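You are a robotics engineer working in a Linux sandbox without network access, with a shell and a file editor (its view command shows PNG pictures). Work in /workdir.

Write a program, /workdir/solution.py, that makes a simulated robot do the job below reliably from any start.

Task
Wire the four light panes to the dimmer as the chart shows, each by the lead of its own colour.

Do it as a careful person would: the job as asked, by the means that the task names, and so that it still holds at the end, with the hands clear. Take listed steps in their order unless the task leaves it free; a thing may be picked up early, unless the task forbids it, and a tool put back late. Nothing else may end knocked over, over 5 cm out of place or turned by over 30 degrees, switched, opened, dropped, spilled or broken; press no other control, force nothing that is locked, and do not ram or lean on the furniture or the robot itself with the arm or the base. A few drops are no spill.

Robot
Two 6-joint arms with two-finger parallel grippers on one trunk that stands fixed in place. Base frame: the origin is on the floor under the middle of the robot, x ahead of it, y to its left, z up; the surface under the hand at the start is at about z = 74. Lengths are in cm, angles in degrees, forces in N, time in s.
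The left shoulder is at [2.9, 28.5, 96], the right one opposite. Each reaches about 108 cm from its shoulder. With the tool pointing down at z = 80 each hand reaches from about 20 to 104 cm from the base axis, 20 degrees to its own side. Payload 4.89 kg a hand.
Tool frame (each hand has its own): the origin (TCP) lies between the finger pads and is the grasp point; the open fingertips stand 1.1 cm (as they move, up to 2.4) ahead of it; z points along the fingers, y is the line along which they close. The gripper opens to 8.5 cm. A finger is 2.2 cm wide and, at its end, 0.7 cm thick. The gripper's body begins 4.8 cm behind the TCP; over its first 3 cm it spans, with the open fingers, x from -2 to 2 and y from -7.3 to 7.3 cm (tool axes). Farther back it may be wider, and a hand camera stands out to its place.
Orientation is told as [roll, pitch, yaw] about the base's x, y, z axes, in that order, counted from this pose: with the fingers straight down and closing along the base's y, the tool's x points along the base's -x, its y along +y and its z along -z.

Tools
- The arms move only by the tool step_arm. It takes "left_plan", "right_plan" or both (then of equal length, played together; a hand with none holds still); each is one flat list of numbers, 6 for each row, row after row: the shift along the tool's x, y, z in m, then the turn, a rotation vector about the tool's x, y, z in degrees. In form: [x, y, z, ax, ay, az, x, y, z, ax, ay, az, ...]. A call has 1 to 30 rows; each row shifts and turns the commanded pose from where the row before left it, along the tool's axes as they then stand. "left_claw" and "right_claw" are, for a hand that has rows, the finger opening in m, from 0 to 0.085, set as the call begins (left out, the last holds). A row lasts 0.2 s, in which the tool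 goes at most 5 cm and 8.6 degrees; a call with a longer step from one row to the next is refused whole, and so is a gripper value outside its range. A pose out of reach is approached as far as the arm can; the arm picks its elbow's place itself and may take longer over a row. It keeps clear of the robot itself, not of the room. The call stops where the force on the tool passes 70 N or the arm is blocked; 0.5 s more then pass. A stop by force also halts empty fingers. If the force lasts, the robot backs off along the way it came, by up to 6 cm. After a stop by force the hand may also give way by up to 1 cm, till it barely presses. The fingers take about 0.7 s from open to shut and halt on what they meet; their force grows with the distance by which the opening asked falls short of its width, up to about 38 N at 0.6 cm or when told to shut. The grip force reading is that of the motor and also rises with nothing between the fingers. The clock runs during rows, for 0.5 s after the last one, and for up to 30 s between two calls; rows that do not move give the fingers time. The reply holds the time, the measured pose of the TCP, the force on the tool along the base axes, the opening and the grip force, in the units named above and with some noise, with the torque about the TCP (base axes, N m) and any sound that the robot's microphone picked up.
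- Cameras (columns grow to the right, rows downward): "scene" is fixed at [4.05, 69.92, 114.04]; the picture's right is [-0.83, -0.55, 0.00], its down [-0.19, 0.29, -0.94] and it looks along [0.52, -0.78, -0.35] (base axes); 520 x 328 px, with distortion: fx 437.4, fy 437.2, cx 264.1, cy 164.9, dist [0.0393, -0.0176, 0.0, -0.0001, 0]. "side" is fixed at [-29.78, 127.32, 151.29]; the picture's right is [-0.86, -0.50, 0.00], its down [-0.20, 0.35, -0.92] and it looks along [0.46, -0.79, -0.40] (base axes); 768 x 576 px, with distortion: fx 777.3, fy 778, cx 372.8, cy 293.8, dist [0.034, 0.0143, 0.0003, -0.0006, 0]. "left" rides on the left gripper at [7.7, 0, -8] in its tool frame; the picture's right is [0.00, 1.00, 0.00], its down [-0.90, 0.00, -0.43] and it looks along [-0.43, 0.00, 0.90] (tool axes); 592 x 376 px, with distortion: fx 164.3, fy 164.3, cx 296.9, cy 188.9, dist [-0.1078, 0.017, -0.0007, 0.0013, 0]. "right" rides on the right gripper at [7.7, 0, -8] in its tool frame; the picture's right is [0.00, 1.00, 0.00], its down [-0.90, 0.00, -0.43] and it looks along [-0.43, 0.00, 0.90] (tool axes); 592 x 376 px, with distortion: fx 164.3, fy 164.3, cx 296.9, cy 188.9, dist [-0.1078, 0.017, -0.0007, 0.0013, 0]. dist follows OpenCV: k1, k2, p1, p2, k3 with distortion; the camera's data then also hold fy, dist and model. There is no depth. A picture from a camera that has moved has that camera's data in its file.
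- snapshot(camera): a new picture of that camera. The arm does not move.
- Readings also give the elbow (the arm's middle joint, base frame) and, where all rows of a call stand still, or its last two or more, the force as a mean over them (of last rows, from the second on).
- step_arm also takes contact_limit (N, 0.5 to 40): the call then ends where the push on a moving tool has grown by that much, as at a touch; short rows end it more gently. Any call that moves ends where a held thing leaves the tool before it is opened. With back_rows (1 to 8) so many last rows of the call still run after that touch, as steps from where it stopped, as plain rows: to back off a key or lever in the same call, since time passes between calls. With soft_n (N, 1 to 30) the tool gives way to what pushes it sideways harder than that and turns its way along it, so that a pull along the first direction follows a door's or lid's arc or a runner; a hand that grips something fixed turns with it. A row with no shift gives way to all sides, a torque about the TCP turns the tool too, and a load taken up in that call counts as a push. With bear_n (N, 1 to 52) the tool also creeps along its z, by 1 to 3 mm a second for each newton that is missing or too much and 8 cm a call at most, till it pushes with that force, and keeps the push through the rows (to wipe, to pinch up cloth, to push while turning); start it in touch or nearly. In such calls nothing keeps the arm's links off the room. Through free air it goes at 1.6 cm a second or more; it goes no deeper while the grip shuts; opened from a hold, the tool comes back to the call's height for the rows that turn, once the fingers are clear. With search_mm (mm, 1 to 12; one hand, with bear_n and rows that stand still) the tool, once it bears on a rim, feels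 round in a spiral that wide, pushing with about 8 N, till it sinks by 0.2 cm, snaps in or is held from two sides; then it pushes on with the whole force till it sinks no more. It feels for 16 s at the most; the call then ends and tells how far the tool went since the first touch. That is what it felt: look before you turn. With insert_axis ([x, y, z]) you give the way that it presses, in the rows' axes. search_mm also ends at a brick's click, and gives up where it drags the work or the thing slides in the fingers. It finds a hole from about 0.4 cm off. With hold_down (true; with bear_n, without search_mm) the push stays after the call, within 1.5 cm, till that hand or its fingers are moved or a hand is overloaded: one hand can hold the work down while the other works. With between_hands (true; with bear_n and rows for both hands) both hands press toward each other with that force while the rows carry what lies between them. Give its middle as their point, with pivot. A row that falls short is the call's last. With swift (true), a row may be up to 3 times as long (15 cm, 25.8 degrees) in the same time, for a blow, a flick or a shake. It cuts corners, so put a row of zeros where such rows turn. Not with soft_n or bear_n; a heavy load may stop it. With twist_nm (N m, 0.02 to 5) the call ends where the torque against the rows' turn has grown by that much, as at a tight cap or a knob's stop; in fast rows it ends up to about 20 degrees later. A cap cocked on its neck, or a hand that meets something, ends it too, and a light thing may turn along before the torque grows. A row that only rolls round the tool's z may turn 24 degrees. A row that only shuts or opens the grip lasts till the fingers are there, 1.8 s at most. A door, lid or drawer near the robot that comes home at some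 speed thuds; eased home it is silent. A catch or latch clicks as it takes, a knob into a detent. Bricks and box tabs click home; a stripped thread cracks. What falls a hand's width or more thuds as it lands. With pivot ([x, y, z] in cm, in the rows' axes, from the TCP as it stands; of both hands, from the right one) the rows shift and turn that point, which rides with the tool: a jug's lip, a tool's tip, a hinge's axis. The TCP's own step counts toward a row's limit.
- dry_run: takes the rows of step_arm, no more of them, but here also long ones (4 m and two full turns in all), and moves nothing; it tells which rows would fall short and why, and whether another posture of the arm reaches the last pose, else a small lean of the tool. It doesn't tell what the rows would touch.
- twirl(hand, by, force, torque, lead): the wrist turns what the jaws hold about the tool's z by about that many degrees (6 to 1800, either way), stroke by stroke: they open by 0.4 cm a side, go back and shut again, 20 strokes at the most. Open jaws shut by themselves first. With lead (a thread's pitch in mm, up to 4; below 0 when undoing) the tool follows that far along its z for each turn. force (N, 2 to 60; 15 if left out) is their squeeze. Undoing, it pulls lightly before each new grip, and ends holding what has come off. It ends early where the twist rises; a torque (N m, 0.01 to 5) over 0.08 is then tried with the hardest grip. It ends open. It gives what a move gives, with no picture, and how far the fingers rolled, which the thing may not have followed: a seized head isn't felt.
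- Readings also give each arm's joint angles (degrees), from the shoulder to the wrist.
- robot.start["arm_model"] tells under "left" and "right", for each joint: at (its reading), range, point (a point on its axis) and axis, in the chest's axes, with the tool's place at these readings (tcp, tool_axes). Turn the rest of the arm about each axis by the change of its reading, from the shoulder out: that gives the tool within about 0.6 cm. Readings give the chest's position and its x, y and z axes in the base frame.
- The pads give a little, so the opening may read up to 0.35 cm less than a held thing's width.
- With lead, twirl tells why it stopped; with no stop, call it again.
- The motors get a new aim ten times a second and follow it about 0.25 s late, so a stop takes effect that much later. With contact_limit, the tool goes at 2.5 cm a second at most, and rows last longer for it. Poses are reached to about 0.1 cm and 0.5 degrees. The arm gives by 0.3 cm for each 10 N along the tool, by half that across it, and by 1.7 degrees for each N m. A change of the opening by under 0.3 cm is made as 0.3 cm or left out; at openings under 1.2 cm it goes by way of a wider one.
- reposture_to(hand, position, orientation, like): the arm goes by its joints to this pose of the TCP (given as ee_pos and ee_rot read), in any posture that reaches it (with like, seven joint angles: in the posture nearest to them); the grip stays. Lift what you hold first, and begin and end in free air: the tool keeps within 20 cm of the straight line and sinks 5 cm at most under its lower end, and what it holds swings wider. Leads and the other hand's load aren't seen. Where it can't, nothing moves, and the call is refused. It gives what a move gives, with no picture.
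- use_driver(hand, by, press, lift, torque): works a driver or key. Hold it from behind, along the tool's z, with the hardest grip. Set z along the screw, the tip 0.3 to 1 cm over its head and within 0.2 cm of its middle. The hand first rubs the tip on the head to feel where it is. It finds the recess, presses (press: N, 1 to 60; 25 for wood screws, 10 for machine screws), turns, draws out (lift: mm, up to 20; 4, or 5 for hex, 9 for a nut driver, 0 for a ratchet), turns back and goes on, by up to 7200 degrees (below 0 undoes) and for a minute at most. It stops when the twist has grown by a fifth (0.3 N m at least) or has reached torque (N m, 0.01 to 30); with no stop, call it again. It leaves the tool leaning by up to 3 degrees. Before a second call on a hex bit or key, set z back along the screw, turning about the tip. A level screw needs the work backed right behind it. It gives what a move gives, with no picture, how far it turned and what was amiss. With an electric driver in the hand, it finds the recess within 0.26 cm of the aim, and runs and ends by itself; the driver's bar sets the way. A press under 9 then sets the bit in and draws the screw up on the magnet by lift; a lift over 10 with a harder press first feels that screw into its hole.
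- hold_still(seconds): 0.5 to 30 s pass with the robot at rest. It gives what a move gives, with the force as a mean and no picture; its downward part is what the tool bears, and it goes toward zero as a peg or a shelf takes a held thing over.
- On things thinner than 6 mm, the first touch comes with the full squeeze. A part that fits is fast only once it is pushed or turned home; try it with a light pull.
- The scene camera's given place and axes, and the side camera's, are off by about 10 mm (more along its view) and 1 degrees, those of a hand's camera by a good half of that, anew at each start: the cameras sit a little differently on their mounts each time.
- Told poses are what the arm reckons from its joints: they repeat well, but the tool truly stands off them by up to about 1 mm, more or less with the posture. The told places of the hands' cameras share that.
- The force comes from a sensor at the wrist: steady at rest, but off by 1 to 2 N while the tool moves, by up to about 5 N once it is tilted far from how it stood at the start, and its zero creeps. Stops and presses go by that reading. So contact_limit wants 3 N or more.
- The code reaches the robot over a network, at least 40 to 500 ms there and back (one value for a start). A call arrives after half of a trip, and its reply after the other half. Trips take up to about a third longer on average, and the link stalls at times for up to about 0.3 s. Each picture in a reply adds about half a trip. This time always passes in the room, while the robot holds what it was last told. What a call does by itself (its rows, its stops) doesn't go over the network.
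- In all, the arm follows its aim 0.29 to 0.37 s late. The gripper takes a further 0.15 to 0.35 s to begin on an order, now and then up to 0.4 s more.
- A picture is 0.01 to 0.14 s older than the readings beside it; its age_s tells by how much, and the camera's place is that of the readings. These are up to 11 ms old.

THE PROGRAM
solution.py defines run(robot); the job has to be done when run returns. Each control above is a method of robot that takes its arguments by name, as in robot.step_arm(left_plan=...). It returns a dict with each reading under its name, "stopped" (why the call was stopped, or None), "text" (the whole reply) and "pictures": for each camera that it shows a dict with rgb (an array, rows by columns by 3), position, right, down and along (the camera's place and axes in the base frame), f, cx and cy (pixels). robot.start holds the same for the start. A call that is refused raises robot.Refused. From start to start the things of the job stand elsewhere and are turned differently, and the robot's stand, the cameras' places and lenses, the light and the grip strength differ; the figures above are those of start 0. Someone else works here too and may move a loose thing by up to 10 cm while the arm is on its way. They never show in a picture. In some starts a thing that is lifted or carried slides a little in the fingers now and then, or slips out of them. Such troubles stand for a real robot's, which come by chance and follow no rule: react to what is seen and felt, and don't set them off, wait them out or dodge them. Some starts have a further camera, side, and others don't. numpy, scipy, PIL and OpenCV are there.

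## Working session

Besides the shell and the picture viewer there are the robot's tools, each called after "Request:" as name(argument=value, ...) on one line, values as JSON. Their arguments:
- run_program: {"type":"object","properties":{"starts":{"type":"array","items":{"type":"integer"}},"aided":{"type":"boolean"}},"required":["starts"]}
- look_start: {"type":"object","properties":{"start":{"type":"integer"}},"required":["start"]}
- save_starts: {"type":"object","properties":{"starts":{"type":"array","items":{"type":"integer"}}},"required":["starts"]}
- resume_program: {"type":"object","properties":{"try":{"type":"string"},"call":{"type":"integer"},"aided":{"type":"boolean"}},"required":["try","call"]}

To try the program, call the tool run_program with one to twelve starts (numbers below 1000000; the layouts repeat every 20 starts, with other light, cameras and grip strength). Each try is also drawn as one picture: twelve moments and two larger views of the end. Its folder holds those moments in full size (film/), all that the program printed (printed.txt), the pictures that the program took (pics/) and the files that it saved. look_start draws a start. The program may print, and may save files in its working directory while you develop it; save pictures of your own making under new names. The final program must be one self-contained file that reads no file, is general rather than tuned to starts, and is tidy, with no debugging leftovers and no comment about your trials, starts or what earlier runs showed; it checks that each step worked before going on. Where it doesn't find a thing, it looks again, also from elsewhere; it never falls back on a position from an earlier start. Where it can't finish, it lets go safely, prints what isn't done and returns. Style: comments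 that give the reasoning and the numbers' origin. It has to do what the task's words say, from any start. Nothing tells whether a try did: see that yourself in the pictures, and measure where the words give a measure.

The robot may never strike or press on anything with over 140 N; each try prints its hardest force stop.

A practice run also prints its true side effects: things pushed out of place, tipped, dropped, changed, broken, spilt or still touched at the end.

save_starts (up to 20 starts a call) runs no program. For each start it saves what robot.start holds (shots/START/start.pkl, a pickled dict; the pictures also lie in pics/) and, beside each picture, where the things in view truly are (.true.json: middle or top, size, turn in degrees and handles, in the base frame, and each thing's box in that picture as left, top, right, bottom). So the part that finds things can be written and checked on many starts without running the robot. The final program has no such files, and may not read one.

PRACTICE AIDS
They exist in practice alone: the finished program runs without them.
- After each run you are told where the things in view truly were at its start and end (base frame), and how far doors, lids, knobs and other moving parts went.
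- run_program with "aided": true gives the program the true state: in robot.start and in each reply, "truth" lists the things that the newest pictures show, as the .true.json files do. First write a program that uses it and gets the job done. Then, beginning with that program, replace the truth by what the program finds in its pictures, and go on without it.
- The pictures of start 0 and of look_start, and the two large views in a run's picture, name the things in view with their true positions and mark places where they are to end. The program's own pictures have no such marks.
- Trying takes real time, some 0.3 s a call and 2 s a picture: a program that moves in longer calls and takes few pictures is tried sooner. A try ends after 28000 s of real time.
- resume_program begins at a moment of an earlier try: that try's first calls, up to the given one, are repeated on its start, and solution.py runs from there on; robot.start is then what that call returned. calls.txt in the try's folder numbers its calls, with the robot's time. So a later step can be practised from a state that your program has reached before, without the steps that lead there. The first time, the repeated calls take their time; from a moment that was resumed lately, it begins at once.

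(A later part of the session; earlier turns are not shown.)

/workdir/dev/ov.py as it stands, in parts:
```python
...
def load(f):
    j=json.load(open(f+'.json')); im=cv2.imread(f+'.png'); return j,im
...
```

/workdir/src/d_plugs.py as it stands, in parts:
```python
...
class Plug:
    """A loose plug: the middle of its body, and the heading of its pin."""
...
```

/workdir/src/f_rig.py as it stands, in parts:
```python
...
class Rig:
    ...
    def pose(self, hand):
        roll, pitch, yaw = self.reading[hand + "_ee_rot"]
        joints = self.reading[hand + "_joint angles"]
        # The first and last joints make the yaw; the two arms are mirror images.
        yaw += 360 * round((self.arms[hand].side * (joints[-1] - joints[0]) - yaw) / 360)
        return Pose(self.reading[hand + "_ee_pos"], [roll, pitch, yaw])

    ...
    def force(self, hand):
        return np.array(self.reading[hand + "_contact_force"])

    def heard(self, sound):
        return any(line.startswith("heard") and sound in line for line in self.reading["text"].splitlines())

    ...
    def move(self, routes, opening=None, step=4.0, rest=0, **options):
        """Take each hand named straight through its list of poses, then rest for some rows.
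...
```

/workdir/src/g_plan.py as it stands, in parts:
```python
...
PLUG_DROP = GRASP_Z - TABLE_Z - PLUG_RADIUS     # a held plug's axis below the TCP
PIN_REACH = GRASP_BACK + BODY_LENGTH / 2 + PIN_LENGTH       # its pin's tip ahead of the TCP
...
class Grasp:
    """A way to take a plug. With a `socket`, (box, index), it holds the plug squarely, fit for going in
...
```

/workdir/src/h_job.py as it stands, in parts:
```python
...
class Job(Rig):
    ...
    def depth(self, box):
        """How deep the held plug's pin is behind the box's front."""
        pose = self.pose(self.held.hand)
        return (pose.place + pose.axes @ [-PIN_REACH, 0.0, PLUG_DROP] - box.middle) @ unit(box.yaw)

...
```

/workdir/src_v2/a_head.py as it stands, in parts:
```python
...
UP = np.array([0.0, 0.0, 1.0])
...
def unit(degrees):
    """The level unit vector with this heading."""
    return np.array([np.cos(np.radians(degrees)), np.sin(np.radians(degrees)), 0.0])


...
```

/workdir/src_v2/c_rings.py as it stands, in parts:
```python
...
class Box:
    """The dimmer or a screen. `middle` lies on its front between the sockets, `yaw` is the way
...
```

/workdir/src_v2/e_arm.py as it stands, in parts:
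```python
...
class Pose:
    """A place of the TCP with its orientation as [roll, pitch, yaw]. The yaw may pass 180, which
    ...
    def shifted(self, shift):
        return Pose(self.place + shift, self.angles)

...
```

```bash
cd /workdir; sed -n 331,800p src/h_job.py
```

```text
            self.move({hand: [ready]}, step=0.5, contact_limit=12)
            self.settle(hand, ready)
            # A pin slides in with up to 7 N; on the box's front the push rises at once.
            self.move({hand: [ready.shifted(1.5 * unit(box.yaw))]}, step=0.12, contact_limit=11)
            if self.gap(hand) < self.held.gaps[0] / 2:
                raise Trouble("the plug slipped out")
            if self.depth(box) > 0.45:
                return
            self.move({hand: [ready]}, step=0.5)
        raise Trouble("the pin did not find the socket")

    def push_home(self, box, index):
        """Push the plug on until its latch is heard, then let go with both hands. It latches at about 15 N
        and a held box may slip from 20 N on, so the push grows in small steps."""
        hand, inward = self.held.hand, unit(box.yaw)
        stopped = None
        while not self.heard("snap"):
            push = -self.force(hand) @ inward
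            if stopped or push > 23 or self.depth(box) > PIN_LENGTH + 0.6:
                self.move({hand: []}, rest=5)       # the latch may still be creeping over
                if self.heard("snap"):
                    break
                # The first move only takes the bend out of the arm.
                self.move({hand: [self.pose(hand).shifted(-1.2 * inward)]}, step=0.2)
                self.move({hand: [self.pose(hand).shifted(-(self.depth(box) + 1.8) * inward)]}, step=0.3)
                raise Trouble("the plug did not latch")
            # Giving way to the side, by half of what the arm bends, keeps the pin from binding.
            aside = 0.008 * (self.force(hand) + push * inward)
            stopped = self.move({hand: [self.pose(hand).shifted(0.17 * inward + aside)]}, step=0.1, rest=1)
        box.plugged[index], self.held = self.held.plug.colour, None
        self.grip(hand, OPENING)
        self.move({hand: [self.pose(hand).shifted(-2.5 * self.pose(hand).axes[:, 2])]}, step=1.0)
        self.release_box()
        self.move({hand: [self.pose(hand).shifted(2.3 * UP - 3 * inward)]})

    def plug_in(self, box, index):
        """Bring the held plug to its socket, have the other hand hold the box, and plug it in."""
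        # With the camera 26 cm off, the hand is still clear of a box that has been moved 10 cm towards it.
        if not any(self.follow_box(box, [view]) for view in self.face_socket(box, index, 26.0)):
            raise Trouble("the socket is not in view")
        roll = self.hold_box(box, index)
        # Only now does the box stand as it will for the push.
        for view in self.face_socket(box, index, 19.5):
            sightings = sight_rings([view], [box], 1.2)
            if any(seen == index for _, _, seen, _ in sightings):
                adjust(sightings, [box], yaw_doubt=1.5)
                break
        self.find_hole(box, index, roll)
        self.push_home(box, index)

    def press_again(self, box, index):
        """Take a plug where it hangs in its socket, and latch it."""
        hand, colour = plugging_hand(box, index), box.plugged.pop(index)
        self.park(hand)
        roll = self.hold_box(box, index)
        pose = plugging_pose(box, index, PIN_LENGTH - 0.9, roll)      # it stands out by 0.4 cm to its whole pin
        self.travel(hand, pose.shifted(-3 * pose.axes[:, 2]), OPENING)
        if self.move({hand: [pose]}, step=0.5, contact_limit=6):
            raise Trouble("something is in the way of the fingers")
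        below = box.at(-12.0, box.offsets[index], PLUG_RADIUS - SOCKET_HEIGHT)      # where to lay it if it has to come out
        self.shut_on(Grasp(Plug(colour, below, box.yaw, 1.0), hand, Pose([*below[:2], GRASP_Z], [0, 0, box.yaw])))
        self.push_home(box, index)

    # ---- the whole

    def let_go(self):
        """Free the box and lay down the plug, whichever is in hand, and lift the fingers clear."""
        if self.holder:
            self.release_box()
        if self.held:
            self.park(other_hand(self.held.hand))
            self.put_down()
        for hand in HANDS:
            if self.pose(hand).place[2] < TRAVEL_Z - 1:
                self.move({hand: [self.pose(hand).at_height(TRAVEL_Z)]})

    def wire(self):
        """Look, do the next thing, and look again, until every plug is seen in its socket."""
        misses = 0      # looks in a row that showed no plug to take
        for _ in range(60):
            colour = None
            try:
                self.let_go()
                self.look_over(OVERVIEWS[misses % len(OVERVIEWS)])
                if self.doubtful:
                    self.press_again(*self.doubtful[0])
                    continue
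                if not self.open_sockets():
                    return
                grasp = self.choose(0.5 if misses < 2 else 0.0)
                misses = 0 if grasp else misses + 1
                if grasp is None:
                    raise Trouble("no plug was found that can be taken")
                colour = grasp.plug.colour
                self.take(grasp)
                if grasp.socket:
                    self.plug_in(*grasp.socket)
                    self.tried.remove(grasp)
            except Trouble:
                self.setbacks[colour] += 1
                if sum(self.setbacks.values()) > 15:
                    raise
        raise Trouble("the leads could not be laid free")

    def stand_clear(self):
        """Let go of everything and take both hands up and away, as far as that can be done safely."""
        hands = sorted(HANDS, key=lambda hand: self.arms[hand].side * self.pose(hand).place[1])
        for step in [self.let_go] + [functools.partial(self.park, hand) for hand in hands]:
            try:
                step()
            except Trouble as trouble:
                print("While standing clear:", trouble)

    def report(self):
        undone = [f"the {colour} lead in " + (f"dimmer socket {index + 1}" if box.is_dimmer else "its pane's socket")
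                  for box, index, colour in self.wanted if index not in box.plugged or (box, index) in self.doubtful]
        if not self.wanted:
            print("Not done: nothing has been wired.")
        else:
            print("Not done: " + "; ".join(undone) + "." if undone else "All four panes are wired as the chart shows.")


def run(robot):
    job = Job(robot)
    try:
        job.survey()
        job.wire()
    except Trouble as trouble:
        print("Giving up:", trouble)
    job.stand_clear()
    job.report()
```

```bash
cd /workdir; ls dev runs | head -120; cat dev/dbg.py; cat dev/mk.sh; cat dev/mock.py; cat dev/lib.py; cat dev/rp.py; cat dev/t14.py
```

```text
dev:
base.py
boxes.py
cache.py
cal.pkl
cam.py
ctx.sh
dbg.py
e1.py
e2.py
e3.py
ed.py
lib.py
m_left0.png
m_left1.png
m_right0.png
m_right1.png
m_scene0.png
m_scene1.png
mk.sh
mock.py
mont.py
ov.py
pic.py
pulls.py
push.py
rp.py
summ.py
t.png
t1.py
t10.py
t11.py
t12.py
t13.py
t14.py
t15.py
t2.png
t2.py
t3.py
t4.py
t5.py
t6.py
t7.py
t8.py
t9.py
takes.py
tile.py
v1.py
v2.py
v3.py
v4.py
v5.py
v6.py
x1.py
x2.py
x3.py

runs:
002_start0
003_start0
004_start0
005_start0
006_start0
006_start1
006_start10
006_start11
006_start2
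006_start3
006_start4
006_start5
006_start6
006_start7
006_start8
006_start9
007_start12
007_start13
007_start14
007_start15
007_start16
007_start17
007_start18
007_start19
008_start0
009_start0
010_start0
011_start0
011_start1
011_start2
011_start3
012_start2
013_start0
014_start0
015_start1
015_start2
015_start3
015_start5
015_start6
015_start7
016_start1
016_start2
016_start3
016_start5
016_start6
016_start7
017_start1
017_start10
017_start11
017_start12
017_start13
017_start14
017_start15
017_start16
017_start4
017_start6
017_start8
017_start9

# ======== dev overlay (never part of the final program)
import time as _time, pickle as _pickle
_f=lambda a,n=2:'['+','.join(f'{v:.{n}f}' for v in np.ravel(a))+']'
_LOG=open('log.txt','w')
def log(*a): print(*a,file=_LOG,flush=True)
class _Spy:
    def __init__(s,r): s.r=r; s.start=r.start; s.Refused=r.Refused; s.n=0; s.truth=[]; s.truths={}; s.snaps=[]; s.t0=_time.time()
    def snapshot(s,**k):
        x=s.r.snapshot(**k); s.n+=1; s.truth=x.get('truth',[]); s.truths[s.n]=s.truth; s.snaps.append(s.n); log(f'  #{s.n} snap',k['camera']); return x
    def step_arm(s,**k):
        x=s.r.step_arm(**k); s.n+=1
        hs=[h for h in HANDS if h+'_plan' in k]; hold=[f"{h[0]}F{_f(x[h+'_contact_force'],0)}" for h in HANDS if h not in hs and x[h+'_contact_force'][2]>15]
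        o={a.replace('contact_limit','cl'):(np.round(b,3).tolist() if not isinstance(b,bool) else b) for a,b in k.items() if 'plan' not in a}
        extra=[l for l in x['text'].splitlines() if l.startswith('heard') or ':' not in l]
        log(f"  #{s.n} t{x['t']:.0f}/{_time.time()-s.t0:.0f}",*[f"{h[0].upper()} {len(k[h+'_plan'])//6}r {_f(x[h+'_ee_pos'])} {_f(x[h+'_ee_rot'],1)} F{_f(x[h+'_contact_force'],1)} g{x[h+'_finger_gap']}" for h in hs],o or '',('STOP '+x['stopped'].replace('stopped in row','row').replace('the force on the tool changed by as much as was asked','limit').split(';')[0][:90]) if x['stopped'] else '',*extra,*hold)
        return x
    def __getattr__(s,a): return getattr(s.r,a)
def _d(x):
    if isinstance(x,Grasp): return f"Grasp({x.hand} {x.plug.colour} {_f(x.plug.middle[:2])} h{x.plug.heading:.0f} s{x.plug.score:.2f} to={(x.socket[0].kinds[0],x.socket[1]) if x.socket else None} {_f(x.pose.place)} {_f(x.pose.angles,0)} o{x.opening:.1f}{' CORD' if x.by_cord else ''})"
    if isinstance(x,Box): return f"Box({x.kinds[0]} {_f(x.middle)} {x.yaw:.1f} {list(x.plugged)})"
    if isinstance(x,Pose): return f"{_f(x.place)}{_f(x.angles,0)}"
    if isinstance(x,(tuple,list)): return '('+' '.join(map(_d,x))+')'
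    if isinstance(x,View): return 'V'
    if isinstance(x,Plug): return f'Plug({x.colour} {_f(x.middle)} h{x.heading:.0f} s{x.score:.2f})'
    if isinstance(x,float): return f'{x:.2f}'
    return str(x)
_LOOKS=[]
def _trace(name):
    f=getattr(Job,name,None)
    if f is None: return
    def g(self,*a,**k):
        if name not in ('follow_box','pairings','aim','choose','carry','grasp_for'): log('>',name,_d(a))
        try: r=f(self,*a,**k)
        except Trouble as e:
            log('! TROUBLE in',name,':',e)
            if not getattr(e,'told',0): e.told=1; print(f'#{self.robot.n} {name}: {e}'.replace('stopped in row','row').replace('the force on the tool changed by as much as was asked','limit').split(';')[0][:100])
            raise
        if name=='pairings':
            r=list(r)
            if r: log('<',name,_d([(p,s[0].kinds[0],s[1]) for p,s in r]))
        elif name=='look_over':
            _LOOKS.append(([(len(self.robot.snaps)-4+k,self.robot.snaps[k-4],v.camera.mount.copy(),v.camera.white) for k,v in enumerate(self.views)],[(b.kinds,b.middle.copy(),b.yaw,dict(b.plugged)) for b in self.boxes],[(t['name'],t.get('centre')) for n in self.robot.snaps[-4:] for t in self.robot.truths[n]]))
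            _pickle.dump(_LOOKS,open('looks.pkl','wb'))
            if self.doubtful: print('#',self.robot.n,'doubtful',_d(self.doubtful))
        elif r is not None or name=='choose': log('<',name,_d(r),_d(a[0]) if name in('follow_box','grasp_for') else '')
        return r
    setattr(Job,name,g)
for _n in 'calibrate follow_box choose take hold_box find_hole push_home press_again plug_in put_down aim pairings carry look_over grasp_for'.split(): _trace(_n)
_run=run
def run(robot):
    spy=_Spy(robot)
    _run(spy)
    print('calls',spy.n,'real',round(_time.time()-spy.t0))
#!/bin/bash
# mk.sh [extra files]: builds solution.py from src, with dev files appended
cd /workdir; cat src/[a-x]_*.py "$@" > solution.py; python -m py_compile solution.py
from lib import *
C=pickle.load(open('/workdir/dev/cal.pkl','rb'))
class Mock(Job):
    """kinematic stand-in: moves always succeed"""
    def __init__(s,start):
        class R: pass
        r=R(); r.start=start; super().__init__(r)
        s.P={h:Rig.pose(s,h) for h in HANDS}; s.G={h:8.5 for h in HANDS}; s.minroom=9; s.trace=[]
    def pose(s,h): return s.P[h]
    def gap(s,h): return s.G[h]
    def force(s,h): return np.array([0,0,45.])
    def heard(s,x): return x=='snap'
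    def look(s,h): return None
    def move(s,routes,opening=None,step=4,rest=0,**o):
        for h,r in routes.items():
            if opening is not None: s.G[h]=opening
            if r: s.P[h]=r[-1]; s.trace.append((h,len(r)))
        if o.get('contact_limit')==4 and s.holder==h: s.P[h]=s.P[h].shifted(.6*UP); return 'touch'
if __name__=='__main__':
  for S in map(int,sys.argv[1:]) if sys.argv[1:] else range(20):
    d,T=survey(S); M,bs=C[S]; t0=time.time(); out=f'{S:2d}'
    J=Mock(d['start']); J.boxes=boxes=[Box(*b) for b in bs]
    for b in boxes:
        for i in range(len(b.kinds)):
            for bb in boxes: bb.plugged={k:'red' for k in range(len(bb.kinds)) if not(bb is b and k==i)}
            hand=plugging_hand(b,i); st='over'
            try:
                J.P={h:J.station(h,47,14,24,0) for h in HANDS}; J.G={h:8.5 for h in HANDS}; J.holder=None
                st='park'; J.park(other_hand(hand))
                J.P[hand]=Pose([40,0,GRASP_Z],[0,0,-80]); J.G[hand]=1.08; J.held=Grasp(Plug('red',np.zeros(3),0,1),hand,J.P[hand])
                st='face26'; next(J.face_socket(b,i,26.0))
                st='hold'; roll=J.hold_box(b,i); hp=J.P[other_hand(hand)]; n=J.trace[-3][1]
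                st='face19'; next(J.face_socket(b,i,19.5))
                st='carry'; J.carry(hand,plugging_pose(b,i,-.8,roll))
                J.P[hand]=plugging_pose(b,i,1.4,roll); r=J.room(hand,J.P[hand],1.1,J.arms[other_hand(hand)].balls(hp,0)); 
                st='push'; J.push_home(b,i)
                st='after'; J.look_with_both(boxes[0].middle[0]-16,14,17,-40); J.look_with_both(*OVERVIEWS[0])
                out+=f' ok{n}'+('R' if roll else '')
            except (Trouble,StopIteration) as e: out+=f' [{b.kinds[0]}{i} {st} {e}]'
    print(out,round(time.time()-t0),flush=True)
import glob,pickle,numpy as np,cv2,time,sys
src=''.join(open(f).read() for f in sorted(glob.glob('/workdir/src/[a-x]_*.py')))
exec(compile(src,'sol','exec'))
def survey(S):
    d=pickle.load(open(f'/workdir/survey/{S}.pkl','rb'))
    T={t['name']:t for l in d['log'] for t in l['truth']}
    return d,T
def true_box(t):
    yaw=(t['yaw']%180)-90
    return np.array(t['centre'])[:2]-4.5*unit(yaw)[:2],yaw
NAMES={'dimmer':('white',)*4,'green and amber screen':('green','amber'),'red and blue screen':('red','blue')}
# rebuilds calibrated views of a run from its pictures
exec(open('/workdir/dev/lib.py').read())
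import json,os,re
def pic(f):
    j=json.load(open(f[:-4]+'.json')); j['rgb']=cv2.imread(f)[...,::-1].copy(); return j
def load_run(run):
    fs=[f for f in sorted(glob.glob(f'/workdir/runs/{run}/pics/*.png'),key=lambda f:int(os.path.basename(f).split('_')[0])) if not os.path.basename(f).startswith('000') and ('left' in f or 'right' in f)]
    calls=[int(m.group(1)) for m in re.finditer(r'#(\d+) snap',open(f'/workdir/runs/{run}/log.txt').read())]
    assert len(calls)==len(fs),(len(calls),len(fs))
    cams={h:Camera() for h in HANDS}
    V=[View(pic(f),cams['left' if 'left' in f else 'right']) for f in fs]
    for v,c,f in zip(V,calls,fs): v.call=c; v.file=f
    L=open(f'/workdir/runs/{run}/log.txt').read()
    n=len(re.findall(r'#\d+ snap',L[:L.index('< calibrate True')]))
    boxes=find_boxes(V[2:4]); 
    for reach in (2.0,.6): adjust(sight_rings(V[2:n],boxes,reach),boxes,[c.mount for c in cams.values()])
    # look_overs
    out=[]
    for m in re.finditer(r'#(\d+) snap left\n  #\d+ snap right\n((?:< follow_box.*\n){3})(?:.*\n){2}  #(\d+) snap left',L):
        a,b=int(m.group(1)),int(m.group(3)); bs=[]
        for bx,l in zip(boxes,m.group(2).splitlines()):
            g=re.search(r'Box\((\w+) \[(.*?)\] (\S+) \[(.*)\]',l); k=[x for x in boxes if x.kinds[0]==g.group(1)][0]
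            B=Box(k.kinds,eval(g.group(2)),float(g.group(3)))
            for i in eval('['+g.group(4)+']'): B.plugged[i]=['red','green','blue','amber'][i] if B.is_dimmer else B.kinds[i]
            bs.append(B)
        out.append(([v for v in V if v.call in (a,a+1,b,b+1)],bs))
    return out
def looks(run):
    for vs,bs,*rest in pickle.load(open(f'/workdir/runs/{run}/looks.pkl','rb')):
        views=[]
        for f,call,mount,white in vs:
            if isinstance(f,int): f=[g for g in sorted(glob.glob(f'/workdir/runs/{run}/pics/*.png'),key=lambda f:int(os.path.basename(f).split('_')[0])) if not os.path.basename(g).startswith('000') and ('left' in g or 'right' in g)][f]
            c=Camera(); c.mount[:]=mount; c.white=white; v=View(pic(f),c); v.call=call; views.append(v)
        boxes=[]
        for k,m,y,pl in bs: b=Box(k,m,y); b.plugged=dict(pl); boxes.append(b)
        yield (views,boxes,*rest)
from lib import *
C=pickle.load(open('/workdir/dev/cal.pkl','rb'))
d,T=survey(10); print([(l['tag'],l['hand']) for l in d['log']])
rows=[]
for S in map(int,sys.argv[1:]):
    d,T=survey(S); M,bs=C[S]; boxes=[Box(*b) for b in bs]
    cams={h:Camera() for h in HANDS}; V=[]
    for l in d['log']:
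        v=View(l['pic'],cams[l['hand']]); V.append(v)
    for h in HANDS: cams[h].mount[:]=M[h] if isinstance(M,dict) else M[HANDS.index(h)]
    xs=np.arange(34,66,.12); ys=np.arange(-44,44,.12); X,Y=np.meshgrid(xs,ys,indexing='ij'); P=np.stack([X,Y,0*X+74.15],-1)
    a,b=[next(v for v,l in zip(V,d['log']) if l['hand']==h) for h in HANDS]
    im=np.where((Y>0)[...,None],a.sample(a.rgb,a.project(P)),b.sample(b.rgb,b.project(P)))[...,::-1].clip(0,255).astype(np.uint8).copy()
    px=lambda p:(int((p[1]+44)/.12),int((p[0]-34)/.12))
    for B in boxes: cv2.polylines(im,[np.array([px(B.at(i,j*B.width/2)) for i,j in((0,-1),(9,-1),(9,1),(0,1))])],True,(255,255,0),1)
    cv2.putText(im,str(S),(3,14),0,.6,(0,255,255),2); rows.append(im)
rows+=[rows[0]*0]*(len(rows)%2)
cv2.imwrite('/tmp/a.png',np.vstack([np.hstack(rows[i:i+2]) for i in range(0,len(rows),2)]))
```

View /workdir/start0/pics/000_side.png

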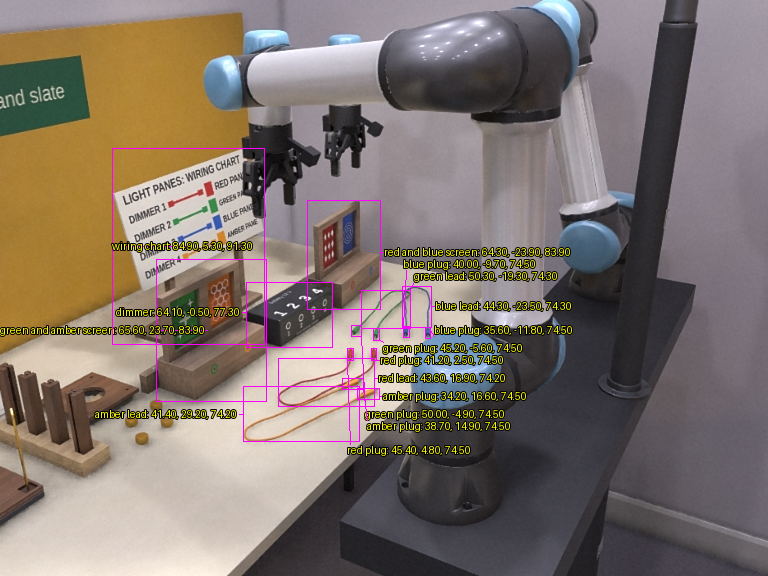

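```bash
cd /workdir/dev; python t14.py 5 7 8 10 14 19 16 17
```

```text
[('top', 'left'), ('top', 'right'), ('dev', 'left'), ('dev', 'right'), ('chart', 'left'), ('cal', 'left'), ('cal', 'left'), ('cal', 'left'), ('cal', 'left'), ('cal', 'left'), ('cal', 'right'), ('cal', 'right'), ('cal', 'right'), ('cal', 'right'), ('cal', 'right')]
```

View /tmp/a.png

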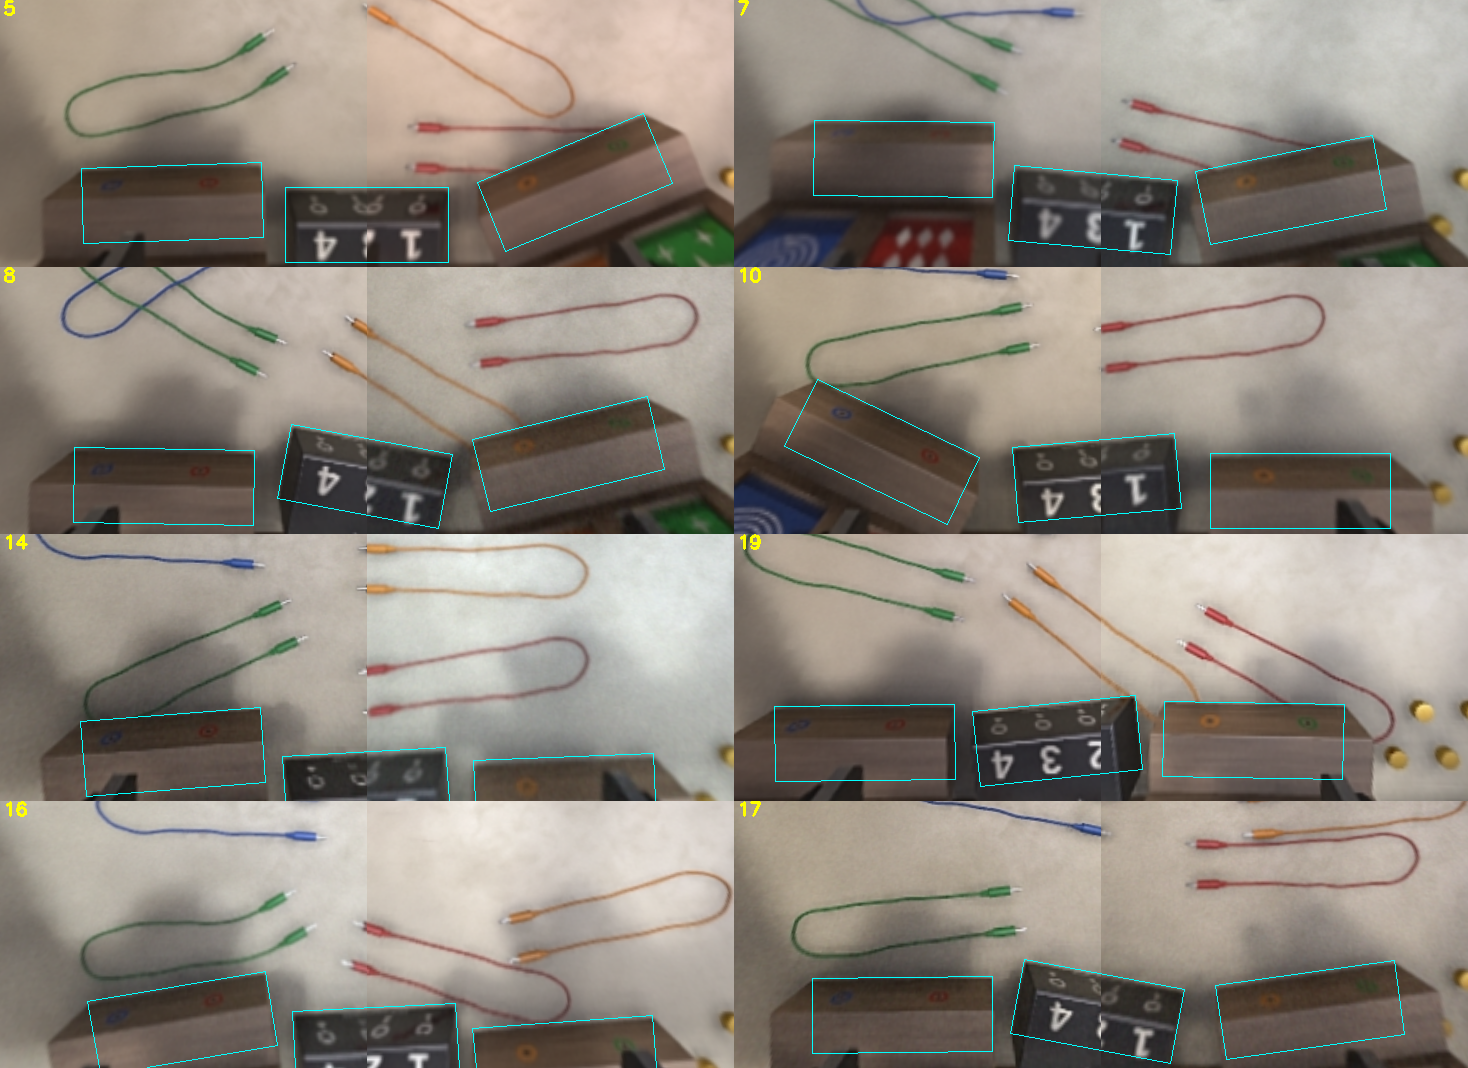

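```bash
cd /workdir; cat dev/ctx.sh; dev/ctx.sh 017_start6 70 8 22 | cut -c1-200; echo; dev/ctx.sh 017_start13 263 6 18 | cut -c1-200; echo; dev/ctx.sh 017_start4 130 6 18 | cut -c1-200
```

```text
#!/bin/bash
# ctx.sh run call [before] [after]
f=runs/$1/log.txt; n=$(grep -n "^  #$2 " $f | head -1 | cut -d: -f1); b=${3:-6}; a=${4:-2}
sed -n "$((n-b>1?n-b:1)),$((n+a))p" $f | sed -e 's/stopped in row/row/; s/the force on the tool changed by as much as was asked.\{0,8\}/limit/; s/contact_limit/cl/; s/0.022000000000000002/.022/' | cut -c1-210; echo
  #63 snap left
> find_hole (Box(green [59.11,25.54,78.28] -13.6 []) 0 0.00)
  #64 t133/180 L 1r [56.21,33.47,86.23] [0.0,-22.5,-13.7] F[-0.8,-0.2,-0.2] g1.07 {'cl': 4.5}  rF[-7,-2,46]
  #65 t134/183 L 1r [56.35,32.75,85.76] [0.1,-15.2,-13.7] F[-0.5,0.0,-0.3] g1.07 {'cl': 4.5}  rF[-6,-2,46]
  #66 t135/185 L 1r [56.47,32.12,85.40] [-0.1,-7.3,-13.2] F[-0.2,0.6,-0.9] g1.07 {'cl': 4.5}  rF[-6,-2,46]
  #67 t136/186 L 1r [56.71,31.36,85.02] [0.0,0.0,-14.0] F[-1.1,0.8,-0.3] g1.07 {'cl': 4.5}  rF[-7,-3,47]
  #68 t139/192 L 3r [56.61,31.35,80.19] [0.0,-0.1,-13.5] F[-0.5,0.1,0.1] g1.07 {'cl': 4.5}  rF[-6,-2,46]
  #69 t140/195 L 1r [56.97,31.31,80.16] [0.0,-0.1,-13.5] F[-1.4,0.8,0.1] g1.07 {'cl': 12}  rF[-6,-2,46]
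  #70 t144/201 L 13r [58.08,30.97,80.21] [-0.2,0.4,-13.6] F[-10.2,1.4,3.0] g1.07 {'cl': 11}  rF[-6,-2,46]
> push_home (Box(green [59.11,25.54,78.28] -13.6 []) 0)
  #71 t145/202 L 3r [58.13,30.97,80.21] [-0.2,0.5,-13.7] F[-12.9,1.3,3.8] g1.07   rF[-5,-2,46]
  #72 t146/204 L 3r [58.19,30.95,80.22] [-0.1,1.0,-13.7] F[-17.2,3.6,2.7] g1.07   rF[-5,-2,45]
  #73 t148/205 L 3r [58.23,30.95,80.22] [-0.1,1.1,-13.8] F[-19.4,3.2,3.2] g1.07   rF[-5,-2,45]
  #74 t149/207 L 3r [58.29,30.94,80.23] [-0.1,1.3,-13.7] F[-22.0,4.9,3.3] g1.07   rF[-5,-2,46]
  #75 t151/209 L 3r [58.55,30.90,80.21] [-0.1,1.2,-13.7] F[-20.0,3.8,1.5] g1.07   rF[-3,-1,45]
  #76 t152/211 L 3r [58.57,30.90,80.22] [-0.1,1.4,-13.7] F[-23.2,4.9,0.6] g1.07   rF[-3,-1,45]
  #77 t154/212 L 5r [58.57,30.89,80.22] [-0.1,1.4,-13.7] F[-22.7,4.7,0.6] g1.07   rF[-3,-1,45]
  #78 t156/215 L 6r [58.32,30.98,80.18] [-0.1,0.1,-13.8] F[4.6,-2.6,-5.7] g1.07   rF[-5,-2,46]
  #79 t158/220 L 9r [55.53,31.70,80.35] [0.0,0.2,-13.7] F[0.2,0.0,-0.6] g1.07   rF[-4,-1,45]
! TROUBLE in push_home : the plug did not latch
! TROUBLE in plug_in : the plug did not latch
  #80 t160/222 R 3r [59.31,19.59,85.17] [-8.2,-32.4,43.6] F[-1.3,1.2,-0.5] g0.0  
  #81 t165/227 R 20r [36.11,-38.05,117.95] [0.3,-0.2,0.1] F[0.1,0.2,-1.0] g0.0 {'right_claw': 0.0} 
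> put_down ()
  #82 t177/248 L 13r [45.51,29.62,77.71] [0.2,-0.1,-13.7] F[0.1,0.6,-0.2] g1.07 {'cl': 4.5} 
  #83 t180/251 L 6r [45.59,29.74,76.79] [0.2,-0.1,-13.7] F[-0.6,0.0,0.8] g1.07 {'cl': 4} STOP row 6 (left hand): limit
  #84 t181/253 L 1r [45.60,29.74,76.79] [-0.1,0.3,-13.7] F[-0.5,0.0,-0.3] g2.25 {'left_claw': 0.022} 
  #85 t182/255 L 3r [45.61,29.75,84.97] [0.0,0.3,-13.7] F[-0.8,0.7,-0.4] g2.25  
> look_over ((47 14 24))
  #86 t186/256 L 10r [41.76,14.64,91.04] [0.1,-40.2,0.1] F[-0.7,0.9,-0.6] g8.53 {'left_claw': 0.085} 
  #87 t189/258 R 12r [41.76,-13.34,90.95] [0.2,-40.0,-0.1] F[-1.8,1.8,-0.1] g8.48 {'right_claw': 0.085} 


  #257 t488/661 L 2r [51.67,-6.59,84.88] [-11.6,0.3,-3.0] F[0.9,1.1,0.3] g1.09 {'cl': 4.5}  rF[-11,-2,45]
  #258 t492/666 L 3r [51.57,-6.67,80.16] [-12.1,0.0,-3.0] F[0.1,0.4,0.9] g1.09 {'cl': 4.5}  rF[-11,-2,44]
  #259 t493/667 L 1r [51.92,-6.72,80.20] [-12.1,0.0,-3.0] F[-0.1,1.5,0.4] g1.09 {'cl': 12}  rF[-11,-2,44]
  #260 t496/672 L 13r [52.83,-6.70,80.28] [-11.8,0.0,-2.8] F[0.6,3.5,1.1] g1.09 {'cl': 11} STOP row 12 (left hand): limit rF[-10,-2,43]
  #261 t497/674 L 2r [51.83,-6.74,80.11] [-11.8,-0.1,-2.8] F[1.0,0.6,0.4] g1.09   rF[-10,-2,44]
  #262 t498/675 L 1r [51.85,-6.70,80.38] [-12.6,0.0,-2.8] F[0.7,1.0,-0.1] g1.09 {'cl': 12}  rF[-10,-2,44]
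  #263 t501/680 L 13r [53.09,-6.71,80.30] [-11.7,0.7,-2.8] F[-2.4,1.8,-1.0] g1.09 {'cl': 11} STOP row 13 (left hand): limit rF[-10,-2,44]
> push_home (Box(white [55.21,-9.54,78.28] -2.9 [0]) 1)
  #264 t502/682 L 3r [53.08,-6.70,80.28] [-11.8,0.2,-2.9] F[-4.2,0.6,-2.9] g1.09   rF[-10,-2,44]
  #265 t504/684 L 3r [53.23,-6.71,80.25] [-11.7,0.3,-2.9] F[-7.9,2.8,-0.8] g1.09   rF[-10,-2,44]
  #266 t505/686 L 3r [53.27,-6.70,80.25] [-11.8,0.4,-3.0] F[-10.6,1.3,0.2] g1.09   rF[-10,-2,44]
  #267 t506/687 L 3r [53.28,-6.71,80.26] [-11.8,0.6,-3.0] F[-15.0,2.4,1.1] g1.09   rF[-9,-2,44]
  #268 t508/689 L 3r [53.30,-6.70,80.27] [-11.7,0.8,-3.0] F[-19.0,4.2,2.1] g1.09   rF[-9,-2,43]
  #269 t509/690 L 3r [53.49,-6.61,80.28] [-11.7,0.9,-3.0] F[-18.0,2.5,-0.5] g1.09   rF[-8,-1,45]
  #270 t510/692 L 3r [53.51,-6.61,80.28] [-11.6,1.0,-3.0] F[-21.7,4.4,0.8] g1.09   rF[-8,-1,45]
  #271 t512/695 L 3r [53.70,-6.54,80.26] [-11.6,1.0,-2.9] F[-20.4,4.6,0.3] g1.09   rF[-7,1,45]
  #272 t513/697 L 3r [53.85,-6.50,80.24] [-11.5,1.1,-2.9] F[-22.8,6.4,0.7] g1.09   rF[-6,1,44]
  #273 t514/699 L 5r [53.87,-6.49,80.24] [-11.5,1.1,-3.0] F[-22.2,6.6,0.7] g1.09   rF[-6,1,44]
  #274 t516/702 L 6r [53.80,-6.46,80.18] [-11.7,-0.5,-2.7] F[11.9,1.0,-8.7] g1.09   rF[-8,2,46]
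  #275 t519/708 L 11r [50.21,-6.43,80.46] [-11.8,-0.1,-2.8] F[1.3,0.6,0.1] g1.09   rF[-7,1,45]
! TROUBLE in push_home : the plug did not latch
! TROUBLE in plug_in : the plug did not latch
  #276 t521/710 R 3r [59.47,-15.58,85.38] [11.9,0.0,-3.4] F[-0.7,-0.3,-0.2] g0.0  
  #277 t524/714 R 14r [36.07,-37.99,118.07] [-0.2,-0.1,0.3] F[0.2,-0.3,0.5] g0.0 {'right_claw': 0.0} 
> put_down ()


> find_hole (Box(white [56.00,0.48,78.27] 2.6 []) 1 -12.00)
  #125 t262/385 L 2r [51.22,4.35,86.12] [-3.8,-20.1,2.4] F[1.4,0.2,-0.8] g1.08 {'cl': 4.5}  rF[-12,-3,47]
  #126 t263/388 L 2r [51.71,3.72,85.54] [-8.1,-9.8,2.8] F[0.9,0.3,0.1] g1.08 {'cl': 4.5}  rF[-12,-3,47]
  #127 t264/392 L 2r [52.10,3.04,84.96] [-12.0,0.0,2.3] F[0.5,0.4,0.5] g1.08 {'cl': 4.5}  rF[-12,-3,47]
  #128 t267/400 L 3r [52.13,3.03,80.12] [-12.0,-0.1,2.8] F[0.7,0.2,0.5] g1.08 {'cl': 4.5}  rF[-12,-2,46]
  #129 t268/401 L 1r [52.45,3.01,80.18] [-12.0,-0.1,2.8] F[0.3,0.4,0.7] g1.08 {'cl': 12}  rF[-12,-3,46]
  #130 t271/407 L 13r [53.60,3.08,80.16] [-11.8,0.2,2.4] F[-6.3,3.3,1.4] g1.08 {'cl': 11}  rF[-12,-3,46]
> push_home (Box(white [56.00,0.48,78.27] 2.6 []) 1)
  #131 t273/409 L 3r [53.84,3.09,80.13] [-11.8,0.2,2.3] F[-4.7,1.9,0.9] g1.08   rF[-11,-3,46]
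  #132 t274/411 L 3r [53.88,3.10,80.13] [-11.9,0.3,2.1] F[-8.8,0.4,1.6] g1.08   rF[-11,-3,46]
  #133 t275/413 L 3r [53.94,3.10,80.13] [-11.9,0.5,2.2] F[-12.4,0.9,2.3] g1.08   rF[-11,-2,46]
  #134 t277/416 L 3r [54.01,3.08,80.14] [-11.8,0.6,2.2] F[-16.5,1.9,3.4] g1.08   rF[-10,-2,45]
  #135 t278/418 L 3r [54.03,3.09,80.15] [-11.9,0.8,2.1] F[-19.4,0.1,2.0] g1.08   rF[-10,-2,45]
  #136 t279/419 L 3r [54.06,3.10,80.14] [-11.8,1.0,2.1] F[-21.8,0.4,3.1] g1.08   rF[-10,-2,45]
  #137 t281/421 L 3r [54.09,3.11,80.14] [-11.9,1.1,2.0] F[-24.4,-1.0,3.4] g1.08   rF[-9,-2,45]
  #138 t283/423 L 5r [54.11,3.11,80.14] [-11.9,1.1,2.0] F[-23.8,-0.8,3.1] g1.08   rF[-9,-2,45]
  #139 t285/426 L 6r [54.05,3.11,80.09] [-12.0,-0.3,2.3] F[6.9,-1.4,-5.1] g1.08   rF[-11,-2,46]
  #140 t287/438 L 10r [50.98,3.02,80.33] [-12.0,-0.1,2.3] F[0.9,0.7,0.4] g1.08   rF[-10,-2,46]
! TROUBLE in push_home : the plug did not latch
! TROUBLE in plug_in : the plug did not latch
  #141 t289/441 R 3r [60.71,-3.16,85.35] [24.2,-0.1,2.6] F[-0.4,0.2,-1.1] g0.0  
  #142 t293/447 R 18r [36.03,-37.81,118.16] [-0.3,0.1,-0.3] F[0.7,0.5,-0.2] g0.0 {'right_claw': 0.0} 
> put_down ()
  #143 t303/470 L 9r [40.16,-0.65,85.16] [-4.8,0.3,2.4] F[0.5,0.3,0.3] g1.08 {'cl': 4.5} 
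  #144 t310/484 L 8r [32.99,-2.99,77.64] [-0.1,0.1,2.4] F[-0.1,0.4,0.7] g1.08 {'cl': 4.5} 
```

```bash
cd /workdir; grep -n -B3 -A3 "heard" runs/017_start1/log.txt | cut -c1-220 | head -60; cat dev/ed.py; sed -n 1,12p runs/017_start6/calls.txt | cut -c1-200
```

```text
90-> push_home (Box(green [55.59,23.42,78.25] -5.2 []) 0)
91-  #70 t154/185 L 3r [54.03,28.69,80.11] [0.1,1.0,-5.1] F[-10.3,3.2,1.2] g1.08   rF[-3,-6,45]
92-  #71 t155/187 L 3r [54.08,28.68,80.13] [0.0,1.1,-5.1] F[-12.9,2.3,2.3] g1.08   rF[-3,-6,45]
93:  #72 t157/190 L 3r [54.41,28.67,80.10] [0.1,0.8,-5.1] F[-6.5,2.6,0.2] g1.08   heard: snap rF[-4,-6,45]
94-  #73 t158/191 L 1r [54.70,28.60,80.17] [0.4,0.4,-5.6] F[0.5,-0.2,0.5] g2.16 {'left_claw': 0.022}  rF[-4,-6,45]
95-  #74 t160/192 L 3r [54.68,28.64,82.68] [0.4,0.4,-5.6] F[0.2,0.0,0.3] g2.16   rF[-4,-6,45]
96-  #75 t161/194 R 3r [56.69,17.51,85.19] [-7.8,-32.5,51.7] F[1.8,0.0,-0.4] g0.0  
--
183-  #130 t297/382 L 3r [53.50,2.41,80.05] [-11.8,0.6,1.2] F[-9.1,2.9,0.2] g1.08   rF[1,-4,44]
184-  #131 t298/384 L 3r [53.57,2.42,80.03] [-11.9,0.6,1.1] F[-12.2,2.0,3.0] g1.08   rF[1,-4,44]
185-  #132 t300/385 L 3r [53.62,2.43,80.04] [-11.9,0.8,1.0] F[-14.2,0.4,1.1] g1.08   rF[1,-4,44]
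186:  #133 t301/387 L 3r [54.00,2.46,80.04] [-11.9,0.5,1.1] F[-8.0,1.1,-0.1] g1.08   heard: snap rF[1,-4,44]
187-  #134 t304/390 L 1r [54.03,2.44,80.00] [-12.0,0.4,1.0] F[1.4,0.4,0.6] g2.16 {'left_claw': 0.022}  rF[0,-4,44]
188-  #135 t305/391 L 3r [54.30,2.94,82.49] [-12.1,0.7,1.0] F[-2.0,0.1,-1.3] g2.16   rF[-1,-2,44]
189-  #136 t307/393 R 3r [56.84,-7.44,85.34] [40.0,-15.2,-42.5] F[0.9,-0.1,0.4] g0.0  
--
245-  #174 t387/495 L 3r [53.28,7.10,80.15] [-12.0,0.5,0.8] F[-8.0,0.1,1.4] g1.08   rF[-8,-5,44]
246-  #175 t389/497 L 3r [53.30,7.10,80.15] [-12.0,0.5,0.8] F[-8.8,0.3,1.4] g1.08   rF[-9,-5,44]
247-  #176 t390/498 L 3r [53.37,7.12,80.16] [-12.1,0.6,0.7] F[-11.6,-1.1,0.8] g1.08   rF[-8,-5,44]
248:  #177 t392/500 L 3r [53.70,7.11,80.16] [-12.0,0.5,0.8] F[-8.0,-0.4,0.2] g1.08   heard: snap rF[-8,-5,44]
249-  #178 t394/502 L 1r [54.01,7.14,80.18] [-12.2,-0.3,0.8] F[0.9,-0.3,0.6] g2.16 {'left_claw': 0.022}  rF[-9,-5,44]
250-  #179 t395/503 L 3r [53.97,7.69,82.66] [-12.2,-0.3,0.8] F[0.5,0.3,0.2] g2.16   rF[-9,-5,45]
251-  #180 t397/505 R 3r [60.12,-3.30,85.44] [0.5,-0.2,0.7] F[0.3,-0.2,0.3] g0.0  
--
305-  #217 t487/597 R 3r [52.33,-28.95,80.07] [-0.1,0.2,4.9] F[-8.6,-0.3,0.6] g1.08   lF[-5,8,45]
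306-  #218 t488/599 R 3r [52.40,-28.93,80.07] [-0.1,0.3,4.8] F[-10.8,-2.0,1.0] g1.08   lF[-5,8,45]
307-  #219 t490/600 R 3r [52.46,-28.94,80.06] [-0.1,0.5,4.9] F[-13.2,-1.2,2.2] g1.08   lF[-5,8,45]
308:  #220 t491/602 R 3r [52.77,-28.92,80.04] [-0.1,0.3,4.9] F[-8.3,-1.6,1.1] g1.08   heard: snap lF[-5,8,45]
309-  #221 t493/604 R 1r [53.09,-28.85,80.21] [0.1,-0.2,4.9] F[0.7,0.5,0.9] g2.16 {'right_claw': 0.022}  lF[-6,8,46]
310-  #222 t494/605 R 3r [53.04,-28.93,82.67] [0.1,-0.2,4.9] F[0.4,0.2,0.6] g2.16   lF[-5,8,45]
311-  #223 t496/606 L 3r [55.07,-17.83,85.21] [7.8,-32.5,-52.7] F[-1.2,2.6,0.7] g0.0  
--
423-> push_home (Box(red [54.02,-23.68,78.27] 4.5 [1]) 0)
424-  #296 t686/834 L 3r [51.49,-18.73,79.97] [0.3,0.6,4.6] F[-11.1,0.0,-1.3] g1.08   rF[-4,2,44]
425-  #297 t687/835 L 3r [51.57,-18.70,79.97] [0.3,0.7,4.5] F[-13.7,-0.8,-0.9] g1.08   rF[-4,2,44]
426:  #298 t689/837 L 3r [51.98,-18.69,79.97] [0.3,0.5,4.6] F[-9.3,1.1,-2.1] g1.08   heard: snap rF[-4,2,44]
427-  #299 t691/840 L 1r [51.98,-18.68,79.98] [0.3,0.4,4.7] F[-0.4,0.4,0.2] g2.16 {'left_claw': 0.022}  rF[-5,2,44]
428-  #300 t693/841 L 3r [52.29,-18.72,82.62] [0.5,-0.1,4.2] F[0.4,0.4,0.3] g2.16   rF[-5,2,44]
429-  #301 t694/842 R 3r [56.11,-29.31,85.95] [-8.2,-32.9,62.0] F[0.8,-0.3,0.6] g0.0  
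--
514-  #358 t827/990 R 3r [53.43,-2.95,80.05] [11.9,0.4,0.7] F[-9.6,-1.9,0.7] g1.08   lF[-6,4,45]
515-  #359 t829/991 R 3r [53.50,-2.96,80.05] [11.9,0.5,0.8] F[-12.1,-1.1,0.6] g1.08   lF[-6,4,45]
516-  #360 t830/993 R 3r [53.61,-2.94,80.06] [11.8,0.7,0.7] F[-14.8,-2.1,0.9] g1.08   lF[-6,4,45]
517:  #361 t832/995 R 3r [53.97,-2.95,80.07] [11.9,0.4,0.7] F[-8.5,-1.7,-0.7] g1.08   heard: snap lF[-6,4,45]
518-  #362 t833/997 R 1r [54.32,-2.91,80.18] [11.7,-0.3,0.7] F[0.3,0.2,1.1] g2.23 {'right_claw': 0.022}  lF[-6,4,46]
519-  #363 t835/998 R 3r [54.29,-3.48,82.62] [11.7,-0.3,0.7] F[0.6,0.5,0.4] g2.23   lF[-6,5,45]
520-  #364 t836/999 L 3r [56.97,7.14,85.61] [-11.6,-31.8,-21.1] F[-2.1,2.9,0.9] g0.0  
--
575-  #403 t918/1085 R 3r [53.32,18.51,80.10] [-0.2,0.6,-5.5] F[-11.2,-0.6,0.7] g1.08   lF[-6,-0,43]
576-  #404 t919/1086 R 3r [53.39,18.49,80.13] [-0.2,0.7,-5.4] F[-14.3,-0.1,0.7] g1.08   lF[-6,-1,43]
577-  #405 t921/1088 R 3r [53.43,18.48,80.13] [-0.2,0.8,-5.4] F[-15.4,0.0,0.9] g1.08   lF[-6,-0,43]
578:  #406 t922/1089 R 3r [53.84,18.42,80.10] [-0.1,0.5,-5.4] F[-9.8,1.5,-1.5] g1.08   heard: snap lF[-6,-1,43]
579-  #407 t925/1091 R 1r [53.86,18.44,80.06] [0.0,0.4,-5.4] F[0.8,1.6,0.5] g2.16 {'right_claw': 0.022}  lF[-6,-0,44]
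580-  #408 t926/1092 R 3r [54.14,18.34,82.66] [0.2,0.2,-5.3] F[-3.1,0.9,-1.3] g2.16   lF[-6,-0,43]
581-  #409 t928/1094 L 3r [57.69,28.97,85.96] [7.8,-32.5,-62.1] F[-1.8,2.4,1.1] g0.0  
--
635-  #447 t1012/1187 R 3r [53.69,-7.20,80.19] [0.3,0.7,0.9] F[-7.3,1.1,0.4] g1.08   lF[-8,6,44]
636-  #448 t1014/1189 R 3r [53.78,-7.18,80.18] [0.2,0.9,0.8] F[-10.4,-0.2,1.0] g1.08   lF[-8,6,44]
637-  #449 t1016/1191 R 3r [53.85,-7.19,80.18] [0.2,1.0,0.9] F[-13.4,0.4,2.3] g1.08   lF[-8,6,44]
638:  #450 t1017/1194 R 3r [54.16,-7.17,80.16] [0.2,0.8,0.8] F[-9.5,-0.5,0.4] g1.08   heard: snap lF[-8,6,44]
def sub(p,*pairs):
    p='/workdir/src/'+p; s=open(p).read()
    for a,b in pairs:
        assert s.count(a)==1,(p,a,s.count(a))
        s=s.replace(a,b)
    open(p,'w').write(s)
def between(p,a,b,new):
    p='/workdir/src/'+p; s=open(p).read()
    assert s.count(a)==1,(p,a,s.count(a))
    i=s.index(a); j=s.index(b,i) if b else len(s)
    open(p,'w').write(s[:i]+new+s[j:])
1 1.7 s step_arm
2 4.1 s step_arm
3 6.3 s step_arm
4 6.5 s snapshot
5 6.7 s snapshot
6 9.2 s step_arm
7 11.4 s step_arm
8 11.6 s snapshot
9 11.8 s snapshot
10 17.0 s step_arm
11 19.2 s step_arm
12 19.4 s snapshot
```

```bash
cd /workdir; cp -r src src_v3; cat > dev/w1.py <<'EOF'

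# ======== wiggle experiment
import pickle as _pk
def run(robot):
    st=robot.start; print('t',st['t'],[k for k in st if 'model' in k or 'chest' in k])
    cases={144:([59.11,25.54,78.28],-13.6,'left'),271:([56.00,0.48,78.27],2.6,'left'),501:([55.21,-9.54,78.28],-2.9,'left')}
    mid,yaw,hand=cases[min(cases,key=lambda t:abs(t-st['t']))]
    if 'arm_model' not in st: st['arm_model']=_pk.load(open('/workdir/survey/0.pkl','rb'))['start']['arm_model']
    J=Job(robot); box=Box(('a','b'),mid,yaw); J.held=Grasp(Plug('red',np.zeros(3),0,1),hand,J.pose(hand)); inward=unit(yaw); left=unit(yaw+90)
    R=np.array([inward,left,UP])
    def show(tag):
        p=J.pose(hand); F=J.force(hand); M=np.array(J.reading[hand+'_moment'])
        r=p.axes@[-(PIN_REACH-0.5),0,PLUG_DROP]/100
        print(f'{tag:12s} d{J.depth(box):.2f} ang',p.angles.round(1),'F',(R@F).round(1),'Mpin',(R@(M-np.cross(r,F))).round(3),'SNAP' if J.heard('snap') else '')
        return J.heard('snap')
    show('start')
    while -J.force(hand)@inward<16:
        push=-J.force(hand)@inward
        J.move({hand:[J.pose(hand).shifted(0.17*inward+0.008*(J.force(hand)+push*inward))]},step=0.1,rest=1)
        if show('push'): return
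    for dp,dy in ((-1.5,0),(-1.5,0),(3,0),(1.5,0),(-1.5,0),(0,2),(0,-2),(0,-2),(0,2)):
        p=J.pose(hand); pin=[-(PIN_REACH-0.5),0,PLUG_DROP]
        q=Pose(p.place+p.axes@pin,p.angles+[0,dp,dy]); q=q.shifted(-q.axes@pin)
        push=-J.force(hand)@inward
        J.move({hand:[q.shifted(inward*np.clip((17-push)*0.03,-.1,.17))]},rest=2)
        if show(f'tilt {dp} {dy}'): return
EOF
dev/mk.sh dev/w1.py
```

```text
(no output)
```

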